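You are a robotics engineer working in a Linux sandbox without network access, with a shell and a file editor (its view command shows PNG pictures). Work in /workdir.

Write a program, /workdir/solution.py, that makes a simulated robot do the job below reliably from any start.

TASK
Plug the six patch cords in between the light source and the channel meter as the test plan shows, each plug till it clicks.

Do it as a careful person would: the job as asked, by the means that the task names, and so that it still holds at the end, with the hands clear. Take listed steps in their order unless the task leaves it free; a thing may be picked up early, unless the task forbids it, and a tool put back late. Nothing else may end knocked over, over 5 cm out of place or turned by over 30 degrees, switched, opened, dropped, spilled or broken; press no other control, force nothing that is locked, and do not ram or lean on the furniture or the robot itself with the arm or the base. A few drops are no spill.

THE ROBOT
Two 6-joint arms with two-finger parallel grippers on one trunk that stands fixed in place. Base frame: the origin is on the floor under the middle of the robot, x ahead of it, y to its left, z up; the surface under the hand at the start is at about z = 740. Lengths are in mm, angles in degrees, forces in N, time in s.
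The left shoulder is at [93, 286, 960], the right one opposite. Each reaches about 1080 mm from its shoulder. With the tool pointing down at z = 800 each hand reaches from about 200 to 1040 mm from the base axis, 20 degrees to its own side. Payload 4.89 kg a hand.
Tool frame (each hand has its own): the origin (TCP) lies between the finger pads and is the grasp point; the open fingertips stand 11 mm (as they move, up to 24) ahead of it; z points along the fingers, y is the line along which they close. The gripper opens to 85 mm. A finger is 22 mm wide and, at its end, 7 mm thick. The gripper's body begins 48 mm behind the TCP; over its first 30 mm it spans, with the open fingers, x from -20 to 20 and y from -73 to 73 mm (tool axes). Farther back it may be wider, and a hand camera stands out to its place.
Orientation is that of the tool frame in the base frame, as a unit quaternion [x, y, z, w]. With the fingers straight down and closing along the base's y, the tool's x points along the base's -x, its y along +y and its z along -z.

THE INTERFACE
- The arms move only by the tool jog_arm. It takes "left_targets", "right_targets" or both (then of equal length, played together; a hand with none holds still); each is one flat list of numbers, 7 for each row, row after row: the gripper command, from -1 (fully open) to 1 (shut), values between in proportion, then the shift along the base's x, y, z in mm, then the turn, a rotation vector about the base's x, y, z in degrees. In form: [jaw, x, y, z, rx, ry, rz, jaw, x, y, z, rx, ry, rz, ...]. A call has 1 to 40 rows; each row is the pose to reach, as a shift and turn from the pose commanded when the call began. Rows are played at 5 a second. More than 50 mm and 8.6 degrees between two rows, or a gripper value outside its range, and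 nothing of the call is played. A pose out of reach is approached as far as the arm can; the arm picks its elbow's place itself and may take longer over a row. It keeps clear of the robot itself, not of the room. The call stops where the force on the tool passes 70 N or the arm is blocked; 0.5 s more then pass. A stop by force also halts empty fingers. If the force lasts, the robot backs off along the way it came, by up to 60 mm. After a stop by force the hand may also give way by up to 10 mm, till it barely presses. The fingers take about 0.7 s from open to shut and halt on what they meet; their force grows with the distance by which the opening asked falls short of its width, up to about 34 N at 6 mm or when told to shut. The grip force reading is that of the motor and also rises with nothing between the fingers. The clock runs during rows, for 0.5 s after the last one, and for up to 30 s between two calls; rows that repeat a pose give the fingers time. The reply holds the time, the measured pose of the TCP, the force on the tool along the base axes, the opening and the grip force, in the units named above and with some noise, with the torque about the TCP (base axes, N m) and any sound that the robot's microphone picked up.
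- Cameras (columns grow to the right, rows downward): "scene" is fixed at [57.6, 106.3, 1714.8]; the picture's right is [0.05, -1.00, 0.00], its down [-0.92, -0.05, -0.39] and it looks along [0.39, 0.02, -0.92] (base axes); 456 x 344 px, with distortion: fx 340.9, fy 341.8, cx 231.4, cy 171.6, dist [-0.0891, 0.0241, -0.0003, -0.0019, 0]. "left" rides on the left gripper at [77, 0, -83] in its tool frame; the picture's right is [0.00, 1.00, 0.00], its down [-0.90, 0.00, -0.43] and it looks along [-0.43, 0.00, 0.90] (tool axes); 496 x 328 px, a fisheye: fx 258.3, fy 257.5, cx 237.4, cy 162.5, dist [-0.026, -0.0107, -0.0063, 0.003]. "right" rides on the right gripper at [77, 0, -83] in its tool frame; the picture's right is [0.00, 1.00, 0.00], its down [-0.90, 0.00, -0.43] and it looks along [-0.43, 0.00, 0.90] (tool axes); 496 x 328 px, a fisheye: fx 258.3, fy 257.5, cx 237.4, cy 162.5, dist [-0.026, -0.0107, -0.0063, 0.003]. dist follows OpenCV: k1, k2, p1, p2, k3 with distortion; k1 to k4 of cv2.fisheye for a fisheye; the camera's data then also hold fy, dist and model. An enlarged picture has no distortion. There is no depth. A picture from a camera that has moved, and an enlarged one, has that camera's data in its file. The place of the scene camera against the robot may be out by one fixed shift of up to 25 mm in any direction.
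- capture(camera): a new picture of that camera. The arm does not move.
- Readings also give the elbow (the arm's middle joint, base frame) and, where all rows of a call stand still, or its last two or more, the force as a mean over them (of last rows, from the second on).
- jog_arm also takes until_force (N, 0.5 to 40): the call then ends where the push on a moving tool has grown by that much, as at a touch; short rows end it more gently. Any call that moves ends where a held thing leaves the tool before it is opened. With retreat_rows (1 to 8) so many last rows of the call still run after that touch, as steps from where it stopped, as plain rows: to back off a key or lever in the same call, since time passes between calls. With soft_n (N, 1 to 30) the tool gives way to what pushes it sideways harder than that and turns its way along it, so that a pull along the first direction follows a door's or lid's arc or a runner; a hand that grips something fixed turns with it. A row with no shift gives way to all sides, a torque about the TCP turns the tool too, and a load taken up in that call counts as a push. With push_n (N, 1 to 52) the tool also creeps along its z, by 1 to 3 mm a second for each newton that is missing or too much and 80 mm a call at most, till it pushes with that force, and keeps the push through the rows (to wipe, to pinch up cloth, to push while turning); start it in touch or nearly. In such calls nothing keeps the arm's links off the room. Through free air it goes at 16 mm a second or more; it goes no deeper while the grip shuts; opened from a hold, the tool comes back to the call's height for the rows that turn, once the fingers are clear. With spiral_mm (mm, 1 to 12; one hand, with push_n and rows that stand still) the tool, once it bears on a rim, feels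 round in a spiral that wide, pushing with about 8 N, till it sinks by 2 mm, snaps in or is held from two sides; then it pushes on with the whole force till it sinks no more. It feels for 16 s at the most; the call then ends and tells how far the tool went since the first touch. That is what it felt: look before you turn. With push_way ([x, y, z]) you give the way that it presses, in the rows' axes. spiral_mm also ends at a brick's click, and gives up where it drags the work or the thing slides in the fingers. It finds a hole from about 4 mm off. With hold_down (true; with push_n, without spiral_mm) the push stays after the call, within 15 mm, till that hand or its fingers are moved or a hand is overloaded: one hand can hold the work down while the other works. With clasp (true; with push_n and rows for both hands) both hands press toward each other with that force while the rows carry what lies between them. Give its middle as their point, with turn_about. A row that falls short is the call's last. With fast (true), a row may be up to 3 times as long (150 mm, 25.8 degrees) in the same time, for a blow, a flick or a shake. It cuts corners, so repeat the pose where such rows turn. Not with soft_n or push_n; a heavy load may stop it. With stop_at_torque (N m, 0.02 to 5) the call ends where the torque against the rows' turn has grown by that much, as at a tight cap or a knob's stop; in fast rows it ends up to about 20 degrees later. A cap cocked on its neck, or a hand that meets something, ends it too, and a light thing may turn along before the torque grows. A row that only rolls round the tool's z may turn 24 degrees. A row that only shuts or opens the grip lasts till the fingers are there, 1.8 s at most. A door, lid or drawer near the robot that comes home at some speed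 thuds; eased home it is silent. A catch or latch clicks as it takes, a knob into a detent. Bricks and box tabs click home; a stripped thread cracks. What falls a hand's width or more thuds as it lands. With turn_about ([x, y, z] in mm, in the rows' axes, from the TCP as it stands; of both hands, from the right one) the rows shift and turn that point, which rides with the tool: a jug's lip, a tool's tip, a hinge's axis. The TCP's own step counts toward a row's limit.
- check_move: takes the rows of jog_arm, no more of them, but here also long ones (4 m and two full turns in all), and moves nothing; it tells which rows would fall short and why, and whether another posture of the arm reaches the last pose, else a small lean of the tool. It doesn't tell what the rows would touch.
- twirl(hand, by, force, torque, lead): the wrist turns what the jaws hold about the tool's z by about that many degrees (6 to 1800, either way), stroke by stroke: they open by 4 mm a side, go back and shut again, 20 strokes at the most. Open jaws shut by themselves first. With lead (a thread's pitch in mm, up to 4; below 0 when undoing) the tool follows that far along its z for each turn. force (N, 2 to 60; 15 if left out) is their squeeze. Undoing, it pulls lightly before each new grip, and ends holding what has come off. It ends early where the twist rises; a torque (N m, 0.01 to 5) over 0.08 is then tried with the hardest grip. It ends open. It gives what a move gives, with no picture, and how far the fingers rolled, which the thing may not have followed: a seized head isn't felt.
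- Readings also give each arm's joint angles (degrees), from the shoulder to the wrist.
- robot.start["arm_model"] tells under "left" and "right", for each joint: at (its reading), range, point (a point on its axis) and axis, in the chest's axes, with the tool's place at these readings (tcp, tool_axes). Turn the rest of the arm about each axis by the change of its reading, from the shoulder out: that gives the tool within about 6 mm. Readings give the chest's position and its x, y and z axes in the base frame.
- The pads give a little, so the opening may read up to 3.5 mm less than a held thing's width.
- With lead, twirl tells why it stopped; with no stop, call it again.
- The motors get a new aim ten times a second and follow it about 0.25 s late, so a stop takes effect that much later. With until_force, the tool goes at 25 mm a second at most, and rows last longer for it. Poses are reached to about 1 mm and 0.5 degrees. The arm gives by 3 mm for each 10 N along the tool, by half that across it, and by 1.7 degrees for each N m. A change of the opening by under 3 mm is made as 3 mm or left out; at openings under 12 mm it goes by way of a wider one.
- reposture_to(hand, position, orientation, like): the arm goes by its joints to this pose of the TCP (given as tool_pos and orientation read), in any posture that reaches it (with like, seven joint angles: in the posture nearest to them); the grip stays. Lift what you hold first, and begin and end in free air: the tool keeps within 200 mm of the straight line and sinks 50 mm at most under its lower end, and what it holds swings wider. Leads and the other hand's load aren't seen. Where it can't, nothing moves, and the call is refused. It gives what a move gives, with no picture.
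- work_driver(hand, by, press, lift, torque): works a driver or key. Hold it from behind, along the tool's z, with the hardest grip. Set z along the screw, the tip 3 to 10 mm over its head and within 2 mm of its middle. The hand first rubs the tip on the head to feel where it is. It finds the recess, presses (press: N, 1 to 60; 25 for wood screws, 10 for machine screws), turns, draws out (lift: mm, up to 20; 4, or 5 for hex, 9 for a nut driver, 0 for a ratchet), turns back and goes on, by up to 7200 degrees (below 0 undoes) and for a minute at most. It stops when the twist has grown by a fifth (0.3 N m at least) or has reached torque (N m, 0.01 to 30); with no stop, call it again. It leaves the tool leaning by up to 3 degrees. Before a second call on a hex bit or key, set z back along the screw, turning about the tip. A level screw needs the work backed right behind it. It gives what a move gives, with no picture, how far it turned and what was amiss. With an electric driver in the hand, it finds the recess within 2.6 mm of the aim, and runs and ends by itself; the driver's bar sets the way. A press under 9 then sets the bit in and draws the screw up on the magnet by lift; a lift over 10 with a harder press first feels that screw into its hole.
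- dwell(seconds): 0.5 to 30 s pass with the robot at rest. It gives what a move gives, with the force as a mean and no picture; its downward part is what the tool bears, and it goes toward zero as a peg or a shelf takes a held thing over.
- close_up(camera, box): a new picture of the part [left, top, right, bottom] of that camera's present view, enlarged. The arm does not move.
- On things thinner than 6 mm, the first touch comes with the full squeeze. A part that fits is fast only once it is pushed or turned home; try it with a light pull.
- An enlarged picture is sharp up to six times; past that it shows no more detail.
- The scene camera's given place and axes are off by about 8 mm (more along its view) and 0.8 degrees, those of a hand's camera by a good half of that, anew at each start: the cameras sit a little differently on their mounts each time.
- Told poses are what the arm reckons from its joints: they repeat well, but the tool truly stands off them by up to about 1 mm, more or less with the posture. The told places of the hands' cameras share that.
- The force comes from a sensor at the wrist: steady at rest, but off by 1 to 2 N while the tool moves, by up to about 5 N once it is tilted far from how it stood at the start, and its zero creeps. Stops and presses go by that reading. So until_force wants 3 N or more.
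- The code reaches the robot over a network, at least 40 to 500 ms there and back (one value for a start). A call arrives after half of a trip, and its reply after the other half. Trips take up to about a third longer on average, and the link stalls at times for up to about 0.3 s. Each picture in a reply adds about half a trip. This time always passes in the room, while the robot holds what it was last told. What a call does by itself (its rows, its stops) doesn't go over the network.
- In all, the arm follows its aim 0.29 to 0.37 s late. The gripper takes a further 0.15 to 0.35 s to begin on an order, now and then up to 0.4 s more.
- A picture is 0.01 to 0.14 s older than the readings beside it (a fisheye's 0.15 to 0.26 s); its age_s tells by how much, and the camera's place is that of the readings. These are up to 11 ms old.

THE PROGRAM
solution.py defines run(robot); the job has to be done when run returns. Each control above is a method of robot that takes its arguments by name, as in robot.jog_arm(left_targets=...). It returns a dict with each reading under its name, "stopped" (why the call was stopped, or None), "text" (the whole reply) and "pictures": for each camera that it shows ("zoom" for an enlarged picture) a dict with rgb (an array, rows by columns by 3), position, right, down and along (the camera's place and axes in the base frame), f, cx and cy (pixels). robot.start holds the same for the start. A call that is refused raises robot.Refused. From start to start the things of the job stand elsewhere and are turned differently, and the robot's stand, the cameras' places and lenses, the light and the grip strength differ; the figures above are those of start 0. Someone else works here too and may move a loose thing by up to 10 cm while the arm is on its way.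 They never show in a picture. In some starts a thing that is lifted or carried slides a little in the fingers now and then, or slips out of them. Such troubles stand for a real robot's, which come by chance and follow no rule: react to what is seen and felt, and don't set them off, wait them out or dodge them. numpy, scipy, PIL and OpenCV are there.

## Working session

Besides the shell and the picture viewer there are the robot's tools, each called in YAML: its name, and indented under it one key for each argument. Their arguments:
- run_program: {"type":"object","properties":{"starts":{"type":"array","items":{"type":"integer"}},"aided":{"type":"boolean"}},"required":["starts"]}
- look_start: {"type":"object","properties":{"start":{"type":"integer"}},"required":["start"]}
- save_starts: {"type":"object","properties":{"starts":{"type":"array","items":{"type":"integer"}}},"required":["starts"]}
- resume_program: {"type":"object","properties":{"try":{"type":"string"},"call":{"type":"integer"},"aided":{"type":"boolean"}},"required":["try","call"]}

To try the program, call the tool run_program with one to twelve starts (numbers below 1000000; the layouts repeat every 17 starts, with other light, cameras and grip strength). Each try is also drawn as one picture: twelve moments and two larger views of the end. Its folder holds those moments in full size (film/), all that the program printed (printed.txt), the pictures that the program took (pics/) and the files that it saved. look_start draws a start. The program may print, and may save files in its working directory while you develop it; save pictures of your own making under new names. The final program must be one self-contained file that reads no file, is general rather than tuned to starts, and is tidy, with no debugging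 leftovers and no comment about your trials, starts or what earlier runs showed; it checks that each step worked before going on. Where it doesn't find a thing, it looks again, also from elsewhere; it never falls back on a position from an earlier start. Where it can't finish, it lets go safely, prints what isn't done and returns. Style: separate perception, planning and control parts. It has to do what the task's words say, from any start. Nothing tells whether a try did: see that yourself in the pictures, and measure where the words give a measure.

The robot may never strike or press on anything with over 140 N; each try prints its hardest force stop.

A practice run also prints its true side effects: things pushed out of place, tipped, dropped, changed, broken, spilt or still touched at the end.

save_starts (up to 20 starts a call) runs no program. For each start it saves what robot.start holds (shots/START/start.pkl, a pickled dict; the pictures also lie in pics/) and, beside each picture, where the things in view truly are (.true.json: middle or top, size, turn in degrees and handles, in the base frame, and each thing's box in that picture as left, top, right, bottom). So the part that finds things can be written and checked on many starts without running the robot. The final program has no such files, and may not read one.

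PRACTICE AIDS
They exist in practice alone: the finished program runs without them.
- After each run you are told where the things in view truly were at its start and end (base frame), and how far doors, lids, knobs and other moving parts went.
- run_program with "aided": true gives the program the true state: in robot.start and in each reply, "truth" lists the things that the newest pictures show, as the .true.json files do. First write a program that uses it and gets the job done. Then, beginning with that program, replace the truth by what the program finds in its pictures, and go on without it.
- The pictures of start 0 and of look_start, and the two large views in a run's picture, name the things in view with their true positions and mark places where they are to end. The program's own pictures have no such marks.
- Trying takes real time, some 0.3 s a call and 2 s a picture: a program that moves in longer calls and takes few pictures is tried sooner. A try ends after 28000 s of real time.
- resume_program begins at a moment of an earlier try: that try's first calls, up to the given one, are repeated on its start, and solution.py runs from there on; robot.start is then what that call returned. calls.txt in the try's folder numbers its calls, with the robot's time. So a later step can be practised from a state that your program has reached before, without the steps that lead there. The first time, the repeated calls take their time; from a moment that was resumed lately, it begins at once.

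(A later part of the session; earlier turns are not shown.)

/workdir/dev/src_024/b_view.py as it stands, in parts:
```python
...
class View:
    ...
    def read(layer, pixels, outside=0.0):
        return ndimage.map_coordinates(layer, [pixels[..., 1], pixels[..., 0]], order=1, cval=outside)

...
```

```bash
cd /workdir && python3 dev/brief.py 025_start65 025_start67 025_start79 025_start96 025_start83 025_start98 025_start77 025_start78 | cut -c1-400
```

```text
## 025_start65

  43 gre2 t1 @49(449,4,0) | 9.4/-0Ns -0.6/15N*
  75 greE t1 @82(449,52,-0) | 6.9/4N -1.5/13N*
 108 oraC t1 @114(487,292,9) | 8.2/5N -1.1/13N*
 140 yel1 t1 @149(387,-154,-30) route5 back24 | 7.5/3N -1.2/13N*
 181 vio6 t1 @187(479,-98,1) back24 | 8.2/6N -0.9/15N*
 214 ora4 t1 @221(473,334,21) | 7.3/6N -0.4/16N*
 248 bluF t1 @254(501,189,-13) route4 back24 | 8.1/5N -1.0/14N*
 288 blu5 t1 @294(511,235,-12) | 8.4/4N -0.7/12N*
 325 vioD t1 @331(479,-49,1) | 7.7/4N -1.9/14N*
 357 aquA t1 @363(405,192,5) | 7.5/5N -0.6/16N*
 389 aqu3 t1 @395(409,143,11) back24 | 7.5/5N -0.9/15N*
 422 yelB t1 @428(363,-195,-30) | 7.9/8Ns 3.5/1Ns -0.9/25N*
462 inspect 0 {0: -0.3, 1: -0.5, 2: -0.3, 3: -0.7, 4: -2.0, 5: -0.2}
471 inspect 1 {0: 0.3, 1: 0.4, 2: 0.2, 3: 0.1, 4: 0.1, 5: 0.1}
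## 025_start67

  41 gre2 t1 @47(444,-26,-11) | 6.4/4N -0.4/18N*
  73 aquA t1 @80(450,112,1) | 7.6/3N -1.6/14N*
 106 bluF t1 @112(467,175,-16) | 6.6/5N -1.3/14N*
 138 greE t1 @144(452,20,-11) | 6.9/3N -1.3/14N*
 170 aqu3 t1 @176(450,64,0) | 7.8/5N -1.1/13N*
 204 yel1 t1 @211(470,-151,-1) | 7.8/5N -0.3/15N*
 236 yelB t1 @242(469,-199,-2) | 8.2/5N -0.5/16N*
 269 vio6 t1 @275(437,-116,-0) | 8.5/6N -0.5/15N*
 301 vioD t1 @307(437,-68,-1) | 7.7/5N -0.2/15N*
 333 blu5 t1 @339(480,222,-17) route4 | 7.0/6N -0.6/16N*
 370 oraC t1 @377(472,288,-2) route5 back24 | 7.6/2N -1.6/12N*
 407 ora4 t1 @413(473,336,-2) | 6.5/2N -1.5/13N*
442 inspect 0 {0: -1.6, 1: -0.1, 2: -0.3, 3: -0.5, 4: -2.0, 5: -0.4}
451 inspect 1 {0: 0.1, 1: 0.2, 2: 0.1, 3: -0.5, 4: -0.2, 5: -0.3}
## 025_start79

  41 gre2 t1 @47(579,-160,-17) | 7.1/3N -0.5/17N*
  73 blu5 t1 @79(547,66,32) | 8.1/6N -0.8/16N*
 106 oraC t1 @113(548,126,-25) | 7.7/5N -0.1/19N*
 139 aquA t1 @145(546,-23,-10) route4 short2 | 10.2/1Ns | 7.5/4N -0.7/15N*
 185 bluF t1 @191(575,25,44) | 7.2/5N -0.9/17N*
 217 greE t1 @224(589,-127,-34 z8 p-3 r86 s0.8) closed10.80 LAY
 243 greE t2 @249(533,33,21 z8 p6 r-85 s0.8) closed10.80 LAY
 268 greE t3 DRAG
 288 aqu3 t1 @294(493,-138,44 z11 p17 r1 s0.6) route4 closed13.20 back24 | 7.8/3N -0.7/15N*
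 325 greE t4 @331(530,-154,150) route4 back24 LAY
 355 greE t5 @361(490,29,79 z15 p19 r-0 s0.6) | 8.6/6N -0.8/14N*
 387 yel1 t1 @393(562,-327,-6) | 6.7/3N -0.4/17N*
 419 yelB t1 @425(557,-375,-6) | 8.3/6N -0.5/16N*
 452 vio6 t1 @458(530,-263,-16) back24 | 7.3/4N -0.4/16N*
 485 vioD t1 @491(543,-217,-15) route5 back24 | 8.4/6Ns 3.9/-0Ns -0.0/26N*
 522 ora4 t1 @528(569,172,-25) | 7.4/4N -0.8/16N*
557 inspect 0 {0: -0.2, 1: -0.3, 2: -0.2, 3: -0.5, 4: -1.9, 5: -1.8}
565 inspect 1 {0: -0.5, 1: 0.3, 2: -0.2, 3: -0.4, 4: -0.1, 5: -0.3}
## 025_start96

  41 gre2 t1 @47(579,-160,-17) | 7.5/6N -0.7/17N*
  73 blu5 t1 @79(547,66,32) | 7.8/5N -1.2/15N*
 106 oraC t1 @113(548,127,-25) | 7.9/5N -1.2/15N*
 139 aquA t1 @145(547,-22,-11) route4 | 7.4/5N -0.8/16N*
 175 bluF t1 @181(574,27,44) | 7.2/3N -0.6/14N*
 207 greE t1 @214(589,-127,-34 z8 p-4 r84 s0.8) closed10.60 LAY
 233 greE t2 @239(548,19,15 z19 p25 r-53 s0.6) closed17.50 short3 closed0.00 !the fingers missed the
 260 greE t3 @266(549,7,12 z13 p15 r-73 s0.5) closed11.00 LAY
 285 greE t4 @291(552,-82,-31 z11 p10 r20 s0.8) route5 | 8.2/5N -1.2/13N*
 322 yel1 t1 @328(562,-328,-7) | 8.0/4N -0.3/16N*
 354 yelB t1 @360(557,-375,-7) | 7.6/5N -0.7/16N*
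 386 vio6 t1 @392(530,-264,-16) | 7.5/6N -0.7/17N*
 418 aqu3 t1 @424(547,-63,92 z20 p40 r0 s0.7) route4 back24 | 13.9/-6Ns | 9.6/0Ns -0.1/18N*
 471 vioD t1 @477(543,-217,-18) back24 | 7.5/4N -1.5/16N*
 506 ora4 t1 @512(569,171,-25) | 7.2/3N -0.3/18N*
541 inspect 0 {0: -1.9, 1: -0.6, 2: -0.6, 3: -0.9, 4: -2.3, 5: -0.6}
549 inspect 1 {0: -0.3, 1: -0.1, 2: 0.0, 3: -0.6, 4: -0.2, 5: -0.2}
## 025_start83

  41 gre2 t1 @47(432,-65,8) | 7.6/4N -0.0/19N*
  73 vio6 t1 @79(458,-161,-22) | 8.3/4N 0.8/-4Ns 0.7/21N | 9.1/1N 0.1/14N*
 117 blu5 t1 @123(495,112,8) | 7.6/5N 0.0/17N*
 149 aquA t1 @156(500,70,-11) | 6.6/4N -0.3/18N*
 182 bluF t1 @188(487,159,22 z7 p2 r-3 s0.7) | 7.3/4N -0.1/15N*
 212 greE t1 @218(424,-17,4) | 6.9/3N -2.1/12N*
 248 vioD t1 @254(481,-113,-36) back24 | 7.5/2N -1.5/12N*
 285 aqu3 t1 @291(491,24,-11) !has slid too far in th LAY
 324 aqu3 t2 @330(432,71,-0 z11 p-8 r6 s0.8) route4 back24 | 7.1/3N 0.4/18N*
 363 oraC t1 @370(452,206,-2) back24 | 7.5/5N -0.9/16N*
 397 ora4 t1 @403(453,254,-3) | 6.4/3N -0.7/16N*
 430 yel1 t1 @437(455,-247,7) | 6.9/4N -1.0/13N*
 463 yelB t1 @469(461,-295,0) | 7.5/3N -0.6/15N*
499 inspect 0 {0: -0.2, 1: -0.3, 2: -0.4, 3: -0.4, 4: -1.8, 5: -0.2}
508 inspect 1 {0: -0.5, 1: 0.1, 2: -0.3, 3: -0.2, 4: -0.0, 5: 0.1}
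## 025_start98

  41 gre2 t1 @47(532,24,-1) | 9.2/-1Ns -0.5/13N*
  75 oraC t1 @82(532,324,30) | 7.1/5N -0.9/15N*
 108 aquA t1 @114(532,165,18) | 6.9/4N -1.1/16N*
 140 bluF t1 @146(512,226,-31) | 7.0/4N -0.8/17N*
 172 aqu3 t1 @178(545,116,29) | 6.9/2N -1.4/15N*
 204 ora4 t1 @210(507,366,28) | 6.9/2N -1.4/12N*
 237 greE t1 @243(534,76,-27 z7 p1 r1 s0.8) | 7.8/4N -1.2/13N*
 269 vio6 t1 @276(458,-36,31) | 7.0/4N -0.2/19N*
 302 vioD t1 @309(434,4,31) route5 back24 | 8.1/5N 0.1/17N*
 339 blu5 t1 @345(537,264,13) route4 | 7.0/3N -0.6/16N*
 376 yel1 t1 @382(469,-127,5) | 7.4/4N -1.6/14N*
 408 yelB t1 @414(474,-175,4) | 8.3/3N -0.9/13N*
443 inspect 0 {0: -0.2, 1: -0.3, 2: -0.3, 3: -0.4, 4: -1.7, 5: -1.8}
451 inspect 1 {0: -0.1, 1: 0.1, 2: 0.1, 3: 0.1, 4: 0.1, 5: 0.1}
## 025_start77

  41 oraC t1 DRAG
  61 gre2 t1 @67(453,-57,-10) | 7.8/5N -0.4/15N*
  93 aquA t1 @100(493,73,-3) | 7.0/3N -0.6/16N*
 126 greE t1 @132(461,-11,-10) | 8.6/5N -0.6/14N*
 158 aqu3 t1 @164(491,26,-3) | 7.5/6N -0.9/16N*
 190 vio6 t1 @197(430,-153,-3) | 7.1/3N -1.2/16N*
 229 vioD t1 @235(419,-114,19) | 7.8/4N -0.6/15N*
 261 yel1 t1 @267(462,-200,0) route4 back24 | 9.2/-1Ns -0.2/14N*
 300 bluF t1 @307(491,189,10) | 8.9/8Ns 4.3/-1Ns -0.8/23N*
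 334 yelB t1 @340(460,-248,-5) | 7.0/4N 0.0/20N*
 367 blu5 t1 @373(483,236,10) route4 back24 | 7.4/3N -1.3/13N*
 405 oraC t2 @411(453,265,10) | 7.4/5N -0.6/16N*
 437 ora4 t1 @443(599,343,0) | 7.1/4N -0.6/15N*
472 inspect 0 {0: -1.9, 1: -0.4, 2: -0.5, 3: -0.4, 4: -1.9, 5: -0.3}
481 inspect 1 {0: -0.1, 1: 0.1, 2: -0.0, 3: -0.4, 4: -0.2, 5: -0.3}
## 025_start78

  41 oraC t1 DRAG
  61 oraC t2 @68(609,343,8 z4 p-1 r3 s0.8) | 6.9/5N -0.6/18N*
  94 aquA t1 @100(502,101,20) | 7.1/5N -1.0/15N*
 128 aqu3 t1 @134(519,56,24) | 7.4/3N -1.4/15N*
 162 greE t1 @168(405,-70,-15) back24 | 7.5/6N -0.5/17N*
 195 gre2 t1 @202(440,-66,-70 z7 p4 r-3 s0.9) route4 short2 back24 | 6.8/4N -1.1/14N*
 233 vio6 t1 @239(424,-160,-8) | 7.6/3N -0.6/13N*
 265 vioD t1 @271(432,-114,3) | 7.3/3N -1.2/13N*
 297 ora4 t1 @304(467,283,16) | 7.8/6N -1.1/15N*
 331 bluF t1 @337(499,185,-9) route4 back24 | 7.0/4N -1.0/13N*
 368 blu5 t1 @374(507,232,-9) route4 back24 | 6.4/3N -1.7/12N*
 406 yel1 t1 @413(437,-236,-25) | 8.4/4N -0.2/15N*
 439 yelB t1 @445(414,-279,-29) | 7.1/4N -1.4/14N*
475 inspect 0 {0: 1.3, 1: 0.9, 2: 0.7, 3: 0.3, 4: 0.3, 5: 0.0}
484 inspect 1 {0: -0.4, 1: 0.0, 2: -0.1, 3: -0.3, 4: -0.3, 5: -0.3}
```

View /workdir/runs/025_start79/film.png

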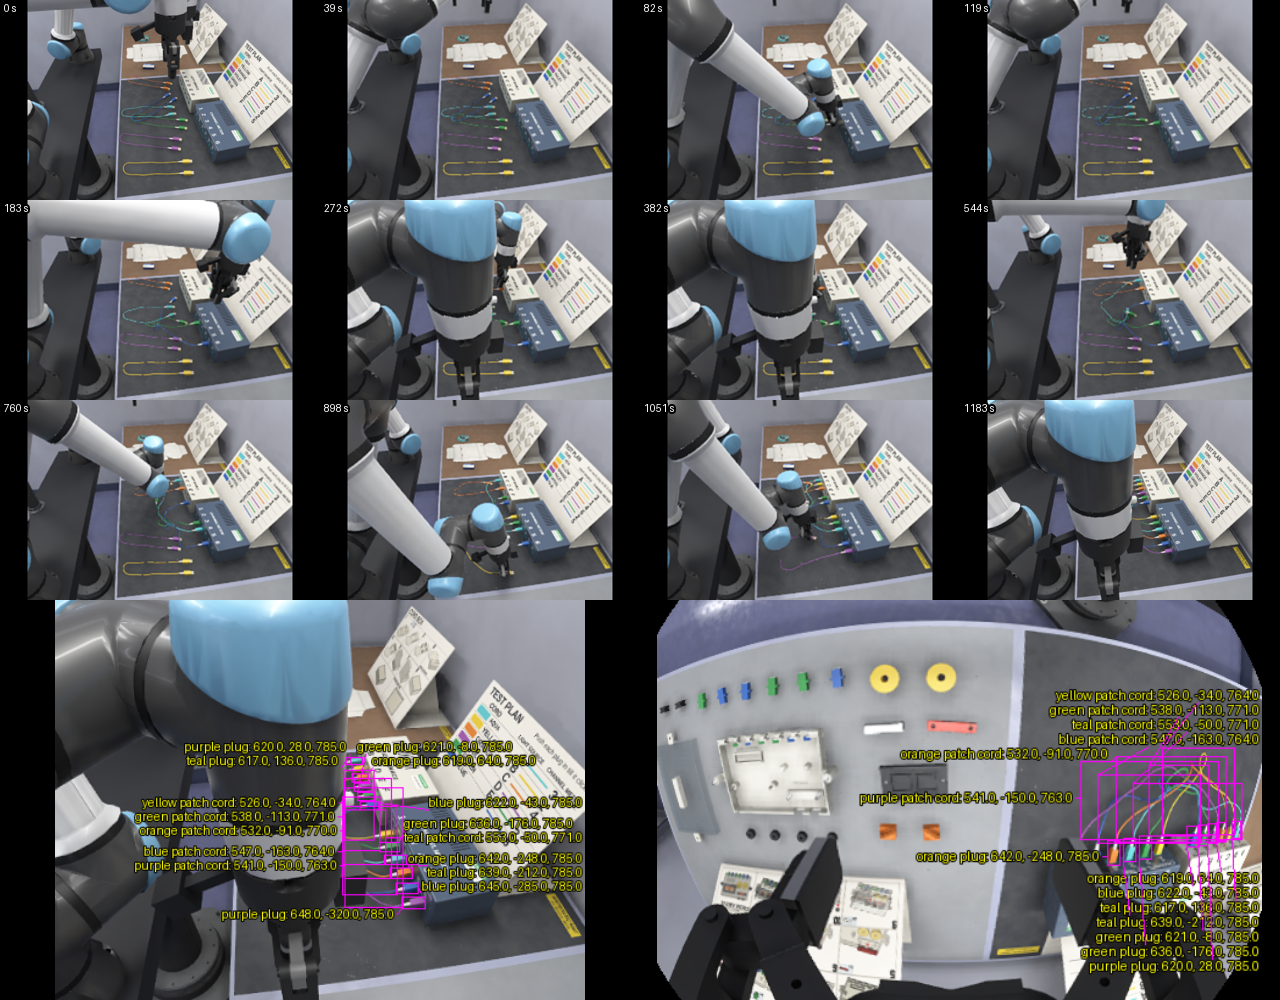

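```bash
cd /workdir && cp -r src dev/src_025 && cat src/b_view.py src/c_sockets.py src/e_card.py
```

```text
# ----------------------------------------------------------------------------------------------
# Perception: pictures
# ----------------------------------------------------------------------------------------------
def ramp(value, low, high):
    return np.clip((value - low) / (high - low), 0.0, 1.0)


class View:
    """A picture with its camera. `mount` is the camera's true pose in the pose that is told."""

    def __init__(self, picture, mount=IDENTITY):
        self.picture = picture
        axes = np.array([picture["right"], picture["down"], picture["along"]], float).T
        self.told = Pose(np.array(picture["position"], float), Rotation.from_matrix(axes).as_matrix())
        self.pose = self.told @ mount
        self.size = np.array(picture["rgb"].shape[1::-1])
        self.focal = np.array([picture["f"], picture.get("fy", picture["f"])], float)
        self.centre = np.array([picture["cx"], picture["cy"]], float)
        self.gains = picture.get("gains", np.ones(3))
        self.colours = {}

    def pixels(self, local):
        """Pixels of points that are given in the camera's axes."""
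        if self.picture.get("model") == "fisheye":
            radius = np.hypot(local[..., 0], local[..., 1]) + 1e-9
            angle = np.arctan2(radius, local[..., 2])
            bent = angle * np.polyval([*np.asarray(self.picture["dist"])[3::-1], 1.0], angle ** 2)
            return local[..., :2] * (bent / radius)[..., None] * self.focal + self.centre
        return local[..., :2] / np.maximum(local[..., 2:], 1e-3) * self.focal + self.centre

    def project(self, points):
        return self.pixels(self.pose.inverse(points))

    def on_level(self, pixels, z):
        """Where the rays of an enlarged picture's pixels meet the height z."""
        flat = (np.asarray(pixels, float) - self.centre) / self.focal
        rays = np.concatenate([flat, np.ones_like(flat[..., :1])], -1) @ self.pose.R.T
        return self.pose.p + rays * (z - self.pose.p[2]) / rays[..., 2:]

    def shows(self, pixels, margin=0):
        return np.all((pixels >= margin) & (pixels <= self.size - 1 - margin), axis=-1)

    def clear_of(self, solids, margin=0):
        """A layer that is 0 where the convex solids (given by their corners) are seen, and 1 elsewhere."""
        mask = np.ones(self.size[::-1], np.uint8)
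        for solid in solids:
            if np.all(self.pose.inverse(solid)[:, 2] > 20):
                cv2.fillConvexPoly(mask, cv2.convexHull(np.rint(self.project(solid)).astype(np.int32)), 0)
        return cv2.erode(mask, np.ones((2 * margin + 1, 2 * margin + 1), np.uint8)).astype(np.float32)

    def mm_per_pixel(self, point):
        return self.pose.inverse(point)[..., 2] / self.focal[0]

    @staticmethod
    def read(layer, pixels, outside=0.0):
        return ndimage.map_coordinates(layer, [pixels[..., 1], pixels[..., 0]], order=1, cval=outside)

    def sample(self, layer, points, outside=0.0):
        return self.read(layer, self.project(points), outside)

    @cached_property
    def raw(self):
        return cv2.GaussianBlur(np.asarray(self.picture["rgb"], np.float32) / 255, (0, 0), 0.8)

    @cached_property
    def rgb(self):
        """The picture without its camera's colour cast. What is clipped stays the brightest."""
        return (self.raw * (self.gains + (self.gains.max() - self.gains) * ramp(self.raw, 0.95, 0.99))).astype(np.float32)

    def gains_from_mat(self):
        """The factors that undo the colour cast, from a picture that shows mostly the mat."""
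        gains = MAT_TONE * np.median(self.raw[..., 1:2] / np.maximum(self.raw, 0.02), axis=(0, 1))
        return np.clip(gains / gains.mean(), 0.75, 1.3)

    @cached_property
    def hsv(self):
        return np.moveaxis(cv2.cvtColor(self.rgb, cv2.COLOR_RGB2HSV), -1, 0)

    @cached_property
    def grey(self):
        return self.rgb.mean(axis=2)

    @cached_property
    def whiteness(self):
        return self.rgb.min(axis=2)

    @cached_property
    def pale(self):
        """Rises from the bench to a plug's white and cream parts."""
        return (self.whiteness + self.rgb[..., :2].min(axis=2)) / 2

    @cached_property
    def light(self):
        """How surely each pixel is white or cream, from 0 to 1."""
        bench = np.percentile(self.pale, 35)
        return ramp(self.pale, bench + 0.08, bench + 0.25) * ramp(self.hsv[1], 0.45, 0.32)

    @cached_property
    def teal(self):
        return self.rgb[..., 1] - self.rgb[..., 0]

    @cached_property
    def bezel(self):
        hue, saturation, _ = self.hsv
        return ramp(np.abs(hue - HUES["aqua"]), 24, 12) * ramp(saturation, 0.15, 0.4)

    def tint(self, name):
        """The saturation of all that has roughly a cord's hue, in light and shade alike."""
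        if ("tint", name) not in self.colours:
            hue, _, value = self.hsv
            near = ramp(np.abs(wrap(hue - HUES[name])), 55, 40)
            washed_out = 0.25 * self.colour(name) * ramp(value, 0.8, 0.92)
            self.colours["tint", name] = np.maximum(near * (value - self.whiteness) / (value + 0.08), washed_out)
        return self.colours["tint", name]

    def colour(self, name):
        """How surely each pixel has a cord's colour, from 0 to 1."""
        if name not in self.colours:
            hue, saturation, value = self.hsv
            least = {"orange": 0.35, "yellow": 0.3, "green": 0.18, "blue": 0.3}.get(name, 0.2)
            # Gloss lowers the saturation but leaves the chroma.
            strength = np.maximum(ramp(saturation, least, least + 0.11), ramp(saturation * value, 0.23, 0.3))
            if name in ("green", "aqua"):
                # Where the picture is clipped, any trace of them counts that the camera's cast cannot give to white.
                trace = saturation - 0.6 * np.ptp(self.gains)
                strength = np.maximum(strength, ramp(trace, 0.02, 0.08) * ramp(value, 0.75, 0.88))
            if name in ("orange", "yellow"):
                # Where red is clipped, both drift toward green.
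                hue, border = wrap(hue), 38 + 5 * ramp(self.raw[..., 0], 0.95, 0.99)
                near = (ramp(hue, 0, 10) * ramp(hue - border, 2, -2) if name == "orange"
                        else ramp(hue, 80, 66) * ramp(hue - border, -2, 2))
            else:
                width = {"green": 30, "aqua": 20, "blue": 20, "violet": 35}[name]
                near = ramp(np.abs(hue - HUES[name]), width, width - 8)
            self.colours[name] = near * strength * ramp(value, 0.1, 0.2)
        return self.colours[name]


@dataclass
class Edges:
    """Edge points seen in one view: each model point belongs on the line through `pixels` across `normals`."""
    view: View
    points: np.ndarray
    pixels: np.ndarray
    normals: np.ndarray
    mm_per_pixel: np.ndarray
    sought: int

    def misfit(self, pose, mount=None):
        camera = self.view.pose if mount is None else self.view.told @ mount
        seen = self.view.pixels((camera.inverse @ pose)(self.points))
        return np.sum((seen - self.pixels) * self.normals, axis=1) * self.mm_per_pixel


def find_edges(view, layer, pose, points, along, outward, reach, contrast):
    """Look from model edge points, across the edge, for the steepest fall of a layer toward the outside."""
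    at = view.project(pose(points))
    tangent = view.project(pose(points + 0.1 * along)) - at
    normals = tangent[:, ::-1] * [1, -1] / (np.linalg.norm(tangent, axis=1, keepdims=True) + 1e-9)
    normals *= np.sign(np.sum((view.project(pose(points + 0.1 * outward)) - at) * normals, axis=1))[:, None]
    scale = view.mm_per_pixel(pose(points))
    if not len(points):
        return Edges(view, points, at, normals, scale, 0)
    count = int(np.ceil(2 * max(reach / np.median(scale), 1.5))) + 3
    steps = np.arange(-count, count + 1) * 0.5
    lines = at[:, None] + steps[:, None] * normals[:, None]
    side = normals[:, None, ::-1] * [1, -1]
    profile = sum(view.read(layer, lines + k * side, np.nan) for k in (-1.5, 0, 1.5)) / 3
    fall = np.nan_to_num(profile[:, :-4] - profile[:, 4:])
    best = 1 + np.argmax(fall[:, 1:-1], axis=1)
    before, peak, after = (fall[np.arange(len(fall)), best + k] for k in (-1, 0, 1))
    good = (peak > contrast) & (peak >= before) & (peak >= after) & view.shows(at, 3)
    offset = steps[best + 2] + 0.25 * (before - after) / np.minimum(before - 2 * peak + after, -1e-6)
    return Edges(view, points[good], (at + offset[:, None] * normals)[good], normals[good], scale[good], len(points))


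def fit_pose(pose, edges, slack, softness, pivot=(0, 0, 0)):
    """Move a pose onto the edges. `slack` is how far each of its six coordinates may be off (0: fixed)."""
    slack = np.asarray(slack, float)
    free = slack > 0

    def moved(values):
        step = np.zeros(6)
        step[free] = values
        return pose.nudged(step[:3], step[3:], pivot)

    def residuals(values):
        trial = moved(values)
        misfit = np.concatenate([e.misfit(trial) for e in edges])
        return np.concatenate([damped(misfit / softness), values / slack[free]])

    return moved(least_squares(residuals, np.zeros(free.sum()), max_nfev=30).x)


def damped(residuals):
    """Residuals whose squares follow the Cauchy loss, so that stray edges count little."""
    return np.sign(residuals) * np.sqrt(np.log1p(residuals ** 2))


def agreement(edges, pose):
    """The share of the edge points sought that were found where the pose has them."""
    found = sum(np.sum(np.abs(e.misfit(pose)) < np.maximum(0.3, 0.8 * e.mm_per_pixel)) for e in edges)
    return float(found / max(sum(e.sought for e in edges), 1))


# ----------------------------------------------------------------------------------------------
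# Perception: instruments and camera calibration
# ----------------------------------------------------------------------------------------------
def outline(half, count):
    """Points on a rectangle in the panel's plane, with the directions along and out of its sides."""
    points, along, outward = [], [], []
    for axis, sign in itertools.product((1, 2), (-1, 1)):
        other = 3 - axis
        for share in np.linspace(-0.75, 0.75, count):
            points.append(np.eye(3)[axis] * sign * half[axis - 1] + np.eye(3)[other] * share * half[other - 1])
            along.append(np.eye(3)[other])
            outward.append(np.eye(3)[axis] * sign)
    return np.array(points), np.array(along), np.array(outward)


def bezel_map(views, xs, ys, z):
    """How much each place at the sockets' height looks like the middle of a teal bezel."""
    ring = outline((9.1, 6.0), 3)[0]
    around = np.vstack([outline((15.0, 11.0), 3)[0], grid([0], [-3, 0, 3], [0])])
    places = grid(xs, ys, [z])[:, None]
    scores = [v.sample(v.bezel, places + ring).mean(axis=1) - v.sample(v.bezel, places + around).mean(axis=1)
              for v in views]
    return np.max(scores, axis=0).reshape(len(xs), len(ys))


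def find_rows(views, middle, reach, yaws, count=1):
    """The best rows of six bezels near `middle`, each as its pose and its six scores."""
    step = 1.5
    xs = middle[0] + np.arange(-reach[0] - 60, reach[0] + 60, step)
    ys = middle[1] + np.arange(-reach[1] - 96, reach[1] + 96, step)
    scores = bezel_map(views, xs, ys, middle[2])
    trials = grid(xs[40:-40], ys[64:-64], yaws)
    angle = np.radians(trials[:, 2:])
    index = [(trials[:, :1] - np.sin(angle) * SOCKET_Y - xs[0]) / step,
             (trials[:, 1:2] + np.cos(angle) * SOCKET_Y - ys[0]) / step]
    each = scores[tuple(np.clip(np.rint(i).astype(int), 0, n - 1) for i, n in zip(index, scores.shape))]
    total = each.sum(axis=1)
    rows = []
    for _ in range(count):
        best = np.argmax(total)
        x, y, yaw = trials[best]
        rows.append((level_pose(x, y, middle[2], yaw), each[best]))
        total[np.abs(trials[:, 1] - y) < CASE_WIDTH - 15] = -np.inf
    return rows


def row_ends(view, panel, hiding, unseen):
    """Whether both ends of the row show a bezel, as they don't where the row is taken one socket off."""
    ring, bezel = outline((9.1, 6.0), 3)[0], np.where(view.clear_of(hiding), view.bezel, unseen)
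    return all(view.sample(bezel, panel(ring + [0, y, 0]), unseen).mean() > 0.15 for y in SOCKET_Y[[0, -1]])


def bezel_edges(view, panel, reach, hiding=(), places=slice(None)):
    """The bezels' edges in a view, but for those behind the solids in `hiding`."""
    ys = SOCKET_Y[places]
    outer, inner = outline(BEZEL_HALF, 5), outline(RIM_HALF, 4)
    points = np.vstack([np.vstack([outer[0] + BEZEL_OFFSET, inner[0]]) + [0, y, 0] for y in ys])
    along = np.tile(np.vstack([outer[1], inner[1]]), (len(ys), 1))
    outward = np.tile(np.vstack([outer[2], -inner[2]]), (len(ys), 1))
    seen = view.sample(view.clear_of(hiding, 3), panel(points)) > 0.99
    return find_edges(view, view.teal, panel, points[seen], along[seen], outward[seen], reach, 0.03)


def refine_panel(views, panel, slack, hiding=(), reaches=(2.0, 1.0, 0.6), places=slice(None)):
    """Fit a panel's pose to the bezels' edges; returns it with the share of them that agrees."""
    for reach in reaches:
        edges = [bezel_edges(view, panel, reach, hiding, places) for view in views]
        panel = fit_pose(panel, edges, slack, reach / 4)
    return panel, agreement(edges, panel)


def calibrate(views, panel):
    """The camera's mount and the panel's pose, from views of one panel out of several directions."""
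    edges = []
    for view in views:
        seen, scores = find_rows([view], panel.p, (22, 16), panel.yaw + span(-5, 5, 1))[0]
        seen, share = refine_panel([view], seen, [10, 10, 10, 2, 0, 5])
        if np.sum(scores > 0.3) >= 4 and share > 0.4:
            edges.append(bezel_edges(view, seen, 0.6))
    if len(edges) < 4:
        return None

    def unpack(values):
        return IDENTITY.nudged(values[:3], values[3:6]), panel.nudged([*values[6:8], 0], [0, 0, values[8]])

    def misfit(values):
        mount, pose = unpack(values)
        return np.concatenate([e.misfit(pose, mount) for e in edges])

    values = np.zeros(9)
    for softness in (3.0, 0.3):
        values = least_squares(lambda v: np.concatenate([damped(misfit(v) / softness), v[:3] / 3, v[3:6] / 0.3]),
                               values).x
    return unpack(values) if np.median(np.abs(misfit(values))) < 0.35 else None


# ----------------------------------------------------------------------------------------------
# Perception: the test plan
# ----------------------------------------------------------------------------------------------
CARD_PLACE, CARD_LEAN, ROW_PITCH = np.array([220.0, 0.0, 75.0]), 25.0, 26.5
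LABEL_PLACE, LABEL_HEIGHT = np.array([0.0, 0.0, 19.7]), 14.0
# In row pitches: a swatch's size, how far right of it the two socket names stand, and their height.
SWATCH_SIZE, NAME_COLUMNS, NAME_HEIGHT = (1.9, 0.65), (7.2, 11.65), 0.76


def flatten(view, layer, plane, half, step):
    """What a layer shows on an upright plane (x into it, y to the left), as a picture seen from the front."""
    ys, zs = (-step * np.arange(-round(h / step), round(h / step) + 1) for h in half)
    return view.sample(layer, plane(grid([0], ys, zs)), np.nan).reshape(len(ys), len(zs)).T.astype(np.float32)


def read_labels(view, panel):
    """Pictures of the names over the six sockets, ink bright, 20 pixels to a name's height."""
    labels = [np.nan_to_num(flatten(view, view.grey, panel.nudged(LABEL_PLACE + [0, y, 0]), (9.0, 7.7), LABEL_HEIGHT / 20))
              for y in SOCKET_Y]
    ground = np.median([label[:, [0, -1]] for label in labels])
    return [label * np.sign(np.mean(labels) - ground) for label in labels]


def find_swatches(view, card):
    """The middle (y, z in the card's plane) of each colour's swatch, and the rows' pitch; None if they form no column."""
    half, size = np.array([330.0, 170.0]), np.rint(np.multiply(SWATCH_SIZE, ROW_PITCH)).astype(int)
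    middles = []
    for colour in HUES:
        layer = np.nan_to_num(flatten(view, view.colour(colour), card, half, 1.0))
        filled = cv2.blur(layer, size) - cv2.blur(layer, size + 12)
        middles.append(half - np.unravel_index(np.argmax(filled), filled.shape)[::-1])
    middles = np.array(middles)
    steps = np.diff(np.sort(middles[:, 1]))
    if np.ptp(middles[:, 0]) > 25 or np.abs(steps / ROW_PITCH - 1).max() > 0.3:
        return None
    return dict(zip(HUES, middles)), steps.mean()


def read_plan(view, middle, labels):
    """The colour that the card gives for each socket, or None if it is not surely read."""
    card = Pose(middle + CARD_PLACE, turn("y", CARD_LEAN))
    found = find_swatches(view, card)
    if found is None:
        return None
    swatches, pitch = found
    columns = []
    for column in NAME_COLUMNS:
        names = [flatten(view, -view.grey, card.nudged([0, y - column * pitch, z]), (1.1 * pitch, 0.8 * pitch),
                         NAME_HEIGHT * pitch / 20) for y, z in swatches.values()]
        readings = [match_names(names, own) for own in labels]
        index = int(np.argmax([fit for fit, _, _ in readings]))
        fit, margin, places = readings[index]
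        dbg("card", column, index, fit, margin, places, [r[0] for r in readings])  #DBG
        if fit < 0.7 or margin < 0.06:
            return None
        columns.append({(index, int(place)): colour for colour, place in zip(swatches, places)})
    plan = columns[0] | columns[1]
    return plan if len(plan) == 2 * len(HUES) else None


def match_names(names, labels):
    """Pair the names on the card with labels: the worst pair's fit, the least loss by a swap, and the pairing."""
    fits = np.array([[cv2.matchTemplate(np.nan_to_num(name), label, cv2.TM_CCOEFF_NORMED).max() for label in labels]
                     for name in names])
    places = linear_sum_assignment(fits, maximize=True)[1]
    paired = fits[:, places]
    own = np.diag(paired)
    swaps = (own[:, None] + own - paired - paired.T)[~np.eye(len(own), dtype=bool)]
    return own.min(), swaps.min(), places
```

```bash
cd /workdir && cat src/*.py | grep -v '#DBG' > /tmp/f.py && python3 - <<'E'
import ast,re,collections
s=open('/tmp/f.py').read(); t=ast.parse(s)
words=collections.Counter(re.findall(r'[A-Za-z_]\w*',s))
names=set()
for n in ast.walk(t):
    if isinstance(n,(ast.FunctionDef,ast.ClassDef)): names.add(n.name)
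    if isinstance(n,ast.Name) and isinstance(n.ctx,ast.Store): names.add(n.id)
    if isinstance(n,ast.Attribute) and isinstance(n.ctx,ast.Store): names.add(n.attr)
    if isinstance(n,ast.alias): names.add(n.asname or n.name)
print('once:',[n for n in names if words[n]<2])
# unused args / locals
for f in ast.walk(t):
    if isinstance(f,ast.FunctionDef):
        loads={n.id for n in ast.walk(f) if isinstance(n,ast.Name) and isinstance(n.ctx,ast.Load)}
        st={n.id for n in ast.walk(f) if isinstance(n,ast.Name) and isinstance(n.ctx,ast.Store)}|{a.arg for a in f.args.args}
        u=[n for n in st-loads if n not in('_','self')]
        if u: print(f.name,u)
print('lines',len(s.splitlines()),'long',sum(len(l)>120 for l in s.splitlines()),max(map(len,s.splitlines())))
print([ (f.name,f.end_lineno-f.lineno+1) for f in ast.walk(t) if isinstance(f,ast.FunctionDef) and f.end_lineno-f.lineno>30])
print('no doc',[f.name for f in ast.walk(t) if isinstance(f,(ast.FunctionDef,ast.ClassDef)) and not ast.get_docstring(f) and f.end_lineno-f.lineno>5])
E
```

```text
once: ['__matmul__', '__call__', 'run']
lines 1906 long 22 134
[('choose_task', 67), ('plan_approach', 40)]
no doc ['Pose', 'Plug', 'read_card', 'Job', 'run', '__init__', '__init__', 'own_cost', '__init__', 'note', '__init__', 'connect', 'report']
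```

```bash
cd /workdir && grep -n '.\{121,\}' src/*.py | grep -v '#DBG'; cat dev/t43.py; grep -l "far panel" runs/*/log.txt | head -20; grep -c "no plug is seen there" runs/02*/log.txt | grep -v ':0'
```

```text
src/b_view.py:68:        return (self.raw * (self.gains + (self.gains.max() - self.gains) * ramp(self.raw, 0.95, 0.99))).astype(np.float32)
src/d_plugs.py:87:    guesses = [guess.nudged([x, 0, z], [0, pitch, 0], PLUG_MIDDLE) for x, z, pitch in grid([-4, 0, 4], [-3, 0, 3], [-12, 0, 12])]
src/d_plugs.py:113:        for shifts, turns in ((span(-12.5, 12.5, 2.5), np.arange(-180, 180, 10)), (span(-2.4, 2.4, 0.8), span(-8, 8, 2))):
src/d_plugs.py:170:    top = pose(np.vstack([grid(span(-25, 0, 1), span(-5, 5, 1), [BODY_HALF[1]]), grid(span(3, 8, 1), span(-4, 4, 1), [TIP_HALF[1]])]))
src/e_card.py:18:    labels = [np.nan_to_num(flatten(view, view.grey, panel.nudged(LABEL_PLACE + [0, y, 0]), (9.0, 7.7), LABEL_HEIGHT / 20))
src/e_card.py:25:    """The middle (y, z in the card's plane) of each colour's swatch, and the rows' pitch; None if they form no column."""
src/h_plan.py:87:        return next((other.pose for other in self.others(plug) if other.colour == plug.colour), self.anchor(plug.colour))
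src/h_plan.py:145:            drags[i, j] = np.sort(nearness(legs[i], points) * np.maximum(nearness(legs[j], points), 0.35))[-2:].sum() / 2
src/h_plan.py:169:        return np.array([np.linalg.norm(plug.middle - scene.seat(socket).p) < 130.0 and not insertion_grips(taken, plug, [0])
src/h_plan.py:291:                stops += [(stop, grip.opening) for stop in (at(pose, offset), at(pose, [18, 0, 0]), grip.pose.shifted(UP * 4))]
src/h_plan.py:296:    for _, way, stops in sorted(routes, key=lambda route: route[0] + 80 * scene.ways_tried[plug.colour, route[1]])[:120]:
src/h_plan.py:318:            + 4 * ramp(np.abs(middles[:, 1] - scene.middle[1]), 300, 360) + 2 * ramp(np.abs(wrap(places[:, 2])), 30, 130))
src/h_plan.py:342:    """Places (x, y, yaw away from the plug) to pinch the cord of a plug that may be unseen, and their distances from it."""
src/h_plan.py:371:    seen = [scene.chart.read(layer, zone[aside] if name == colour else zone).max() for name, layer in scene.chart.layers.items()]
src/h_plan.py:393:        costs = landing_costs(scene, np.column_stack([ends[:, :2], np.degrees(np.arctan2(leash[:, 1], leash[:, 0]))]), plug)
src/n_look.py:26:    for yaw, dip, distance in [(0, 62, 230), (35, 45, 230), (20, 28, 240), (-20, 28, 240), (-35, 45, 230), (0, 40, 200)]:
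src/n_look.py:90:        doubted = any(other.colour == plug.colour and np.linalg.norm(other.middle - plug.middle) < 15 for other in scene.mistaken)
src/n_look.py:99:        scene.loose = [plug for colour in HUES for plug in [p for p in plugs if p.colour == colour][:len(scene.waiting(colour))]]
src/o_hand.py:34:    return Pose(pose(PLUG_MIDDLE) * [1, 0, 1], np.column_stack([along, across, np.cross(along, across)])).nudged(-PLUG_MIDDLE)
src/o_hand.py:197:    arm.move(arm.aim.shifted(-seat.R[:, 0] * max(TIP_LENGTH + STAND_OFF - hold.gap(arm.pose, seat), 0.0)), step=1.2, rest=1)
src/p_job.py:114:            if self.use(arm).reaches(grip.pose.at_height(CLEAR_Z), grip.pose, grip.hover, home.shifted(UP * CARRY_RISE), home):
src/p_job.py:127:        seen = look_from_behind(arm, scene, view, seen, grip.pose.shifted(seen.middle - plug.middle + UP * HOVER_HEIGHT))
import sys; sys.path.insert(0,'/workdir/dev')
exec(open('/workdir/dev/t11.py').read().split("if __name__")[0])
for run in sys.argv[1:]:
    r,mounts,sc=scene_of(run); out=[]; m=sc.middle; t=time.time()
    while sc.loose:
        p,s=choose_task(sc,lambda p,s:-8.0*(not insertion_grips(sc,p)))
        out.append(f"{p.colour[:2]}{p.middle[1]-m[1]:.0f}>{'ABCDEF123456'[s[0]*6+s[1]]}{'' if insertion_grips(sc,p) else '!'}"); sc.loose.remove(p); sc.plugged.add(s)
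    done=[l.split() for l in r.log if '=====' in l]
    print(run,' '.join(out),f'{time.time()-t:.1f}s'); print('      ran  ',' '.join(w[2][:2]+'>'+('ABCDEF123456'[int(w[3][1])*6+int(w[4][0])] if w[3]!='None' else '-') for w in done))
runs/021_start60/log.txt
runs/021_start61/log.txt
runs/021_start64/log.txt:1
runs/022_start53/log.txt:1
```

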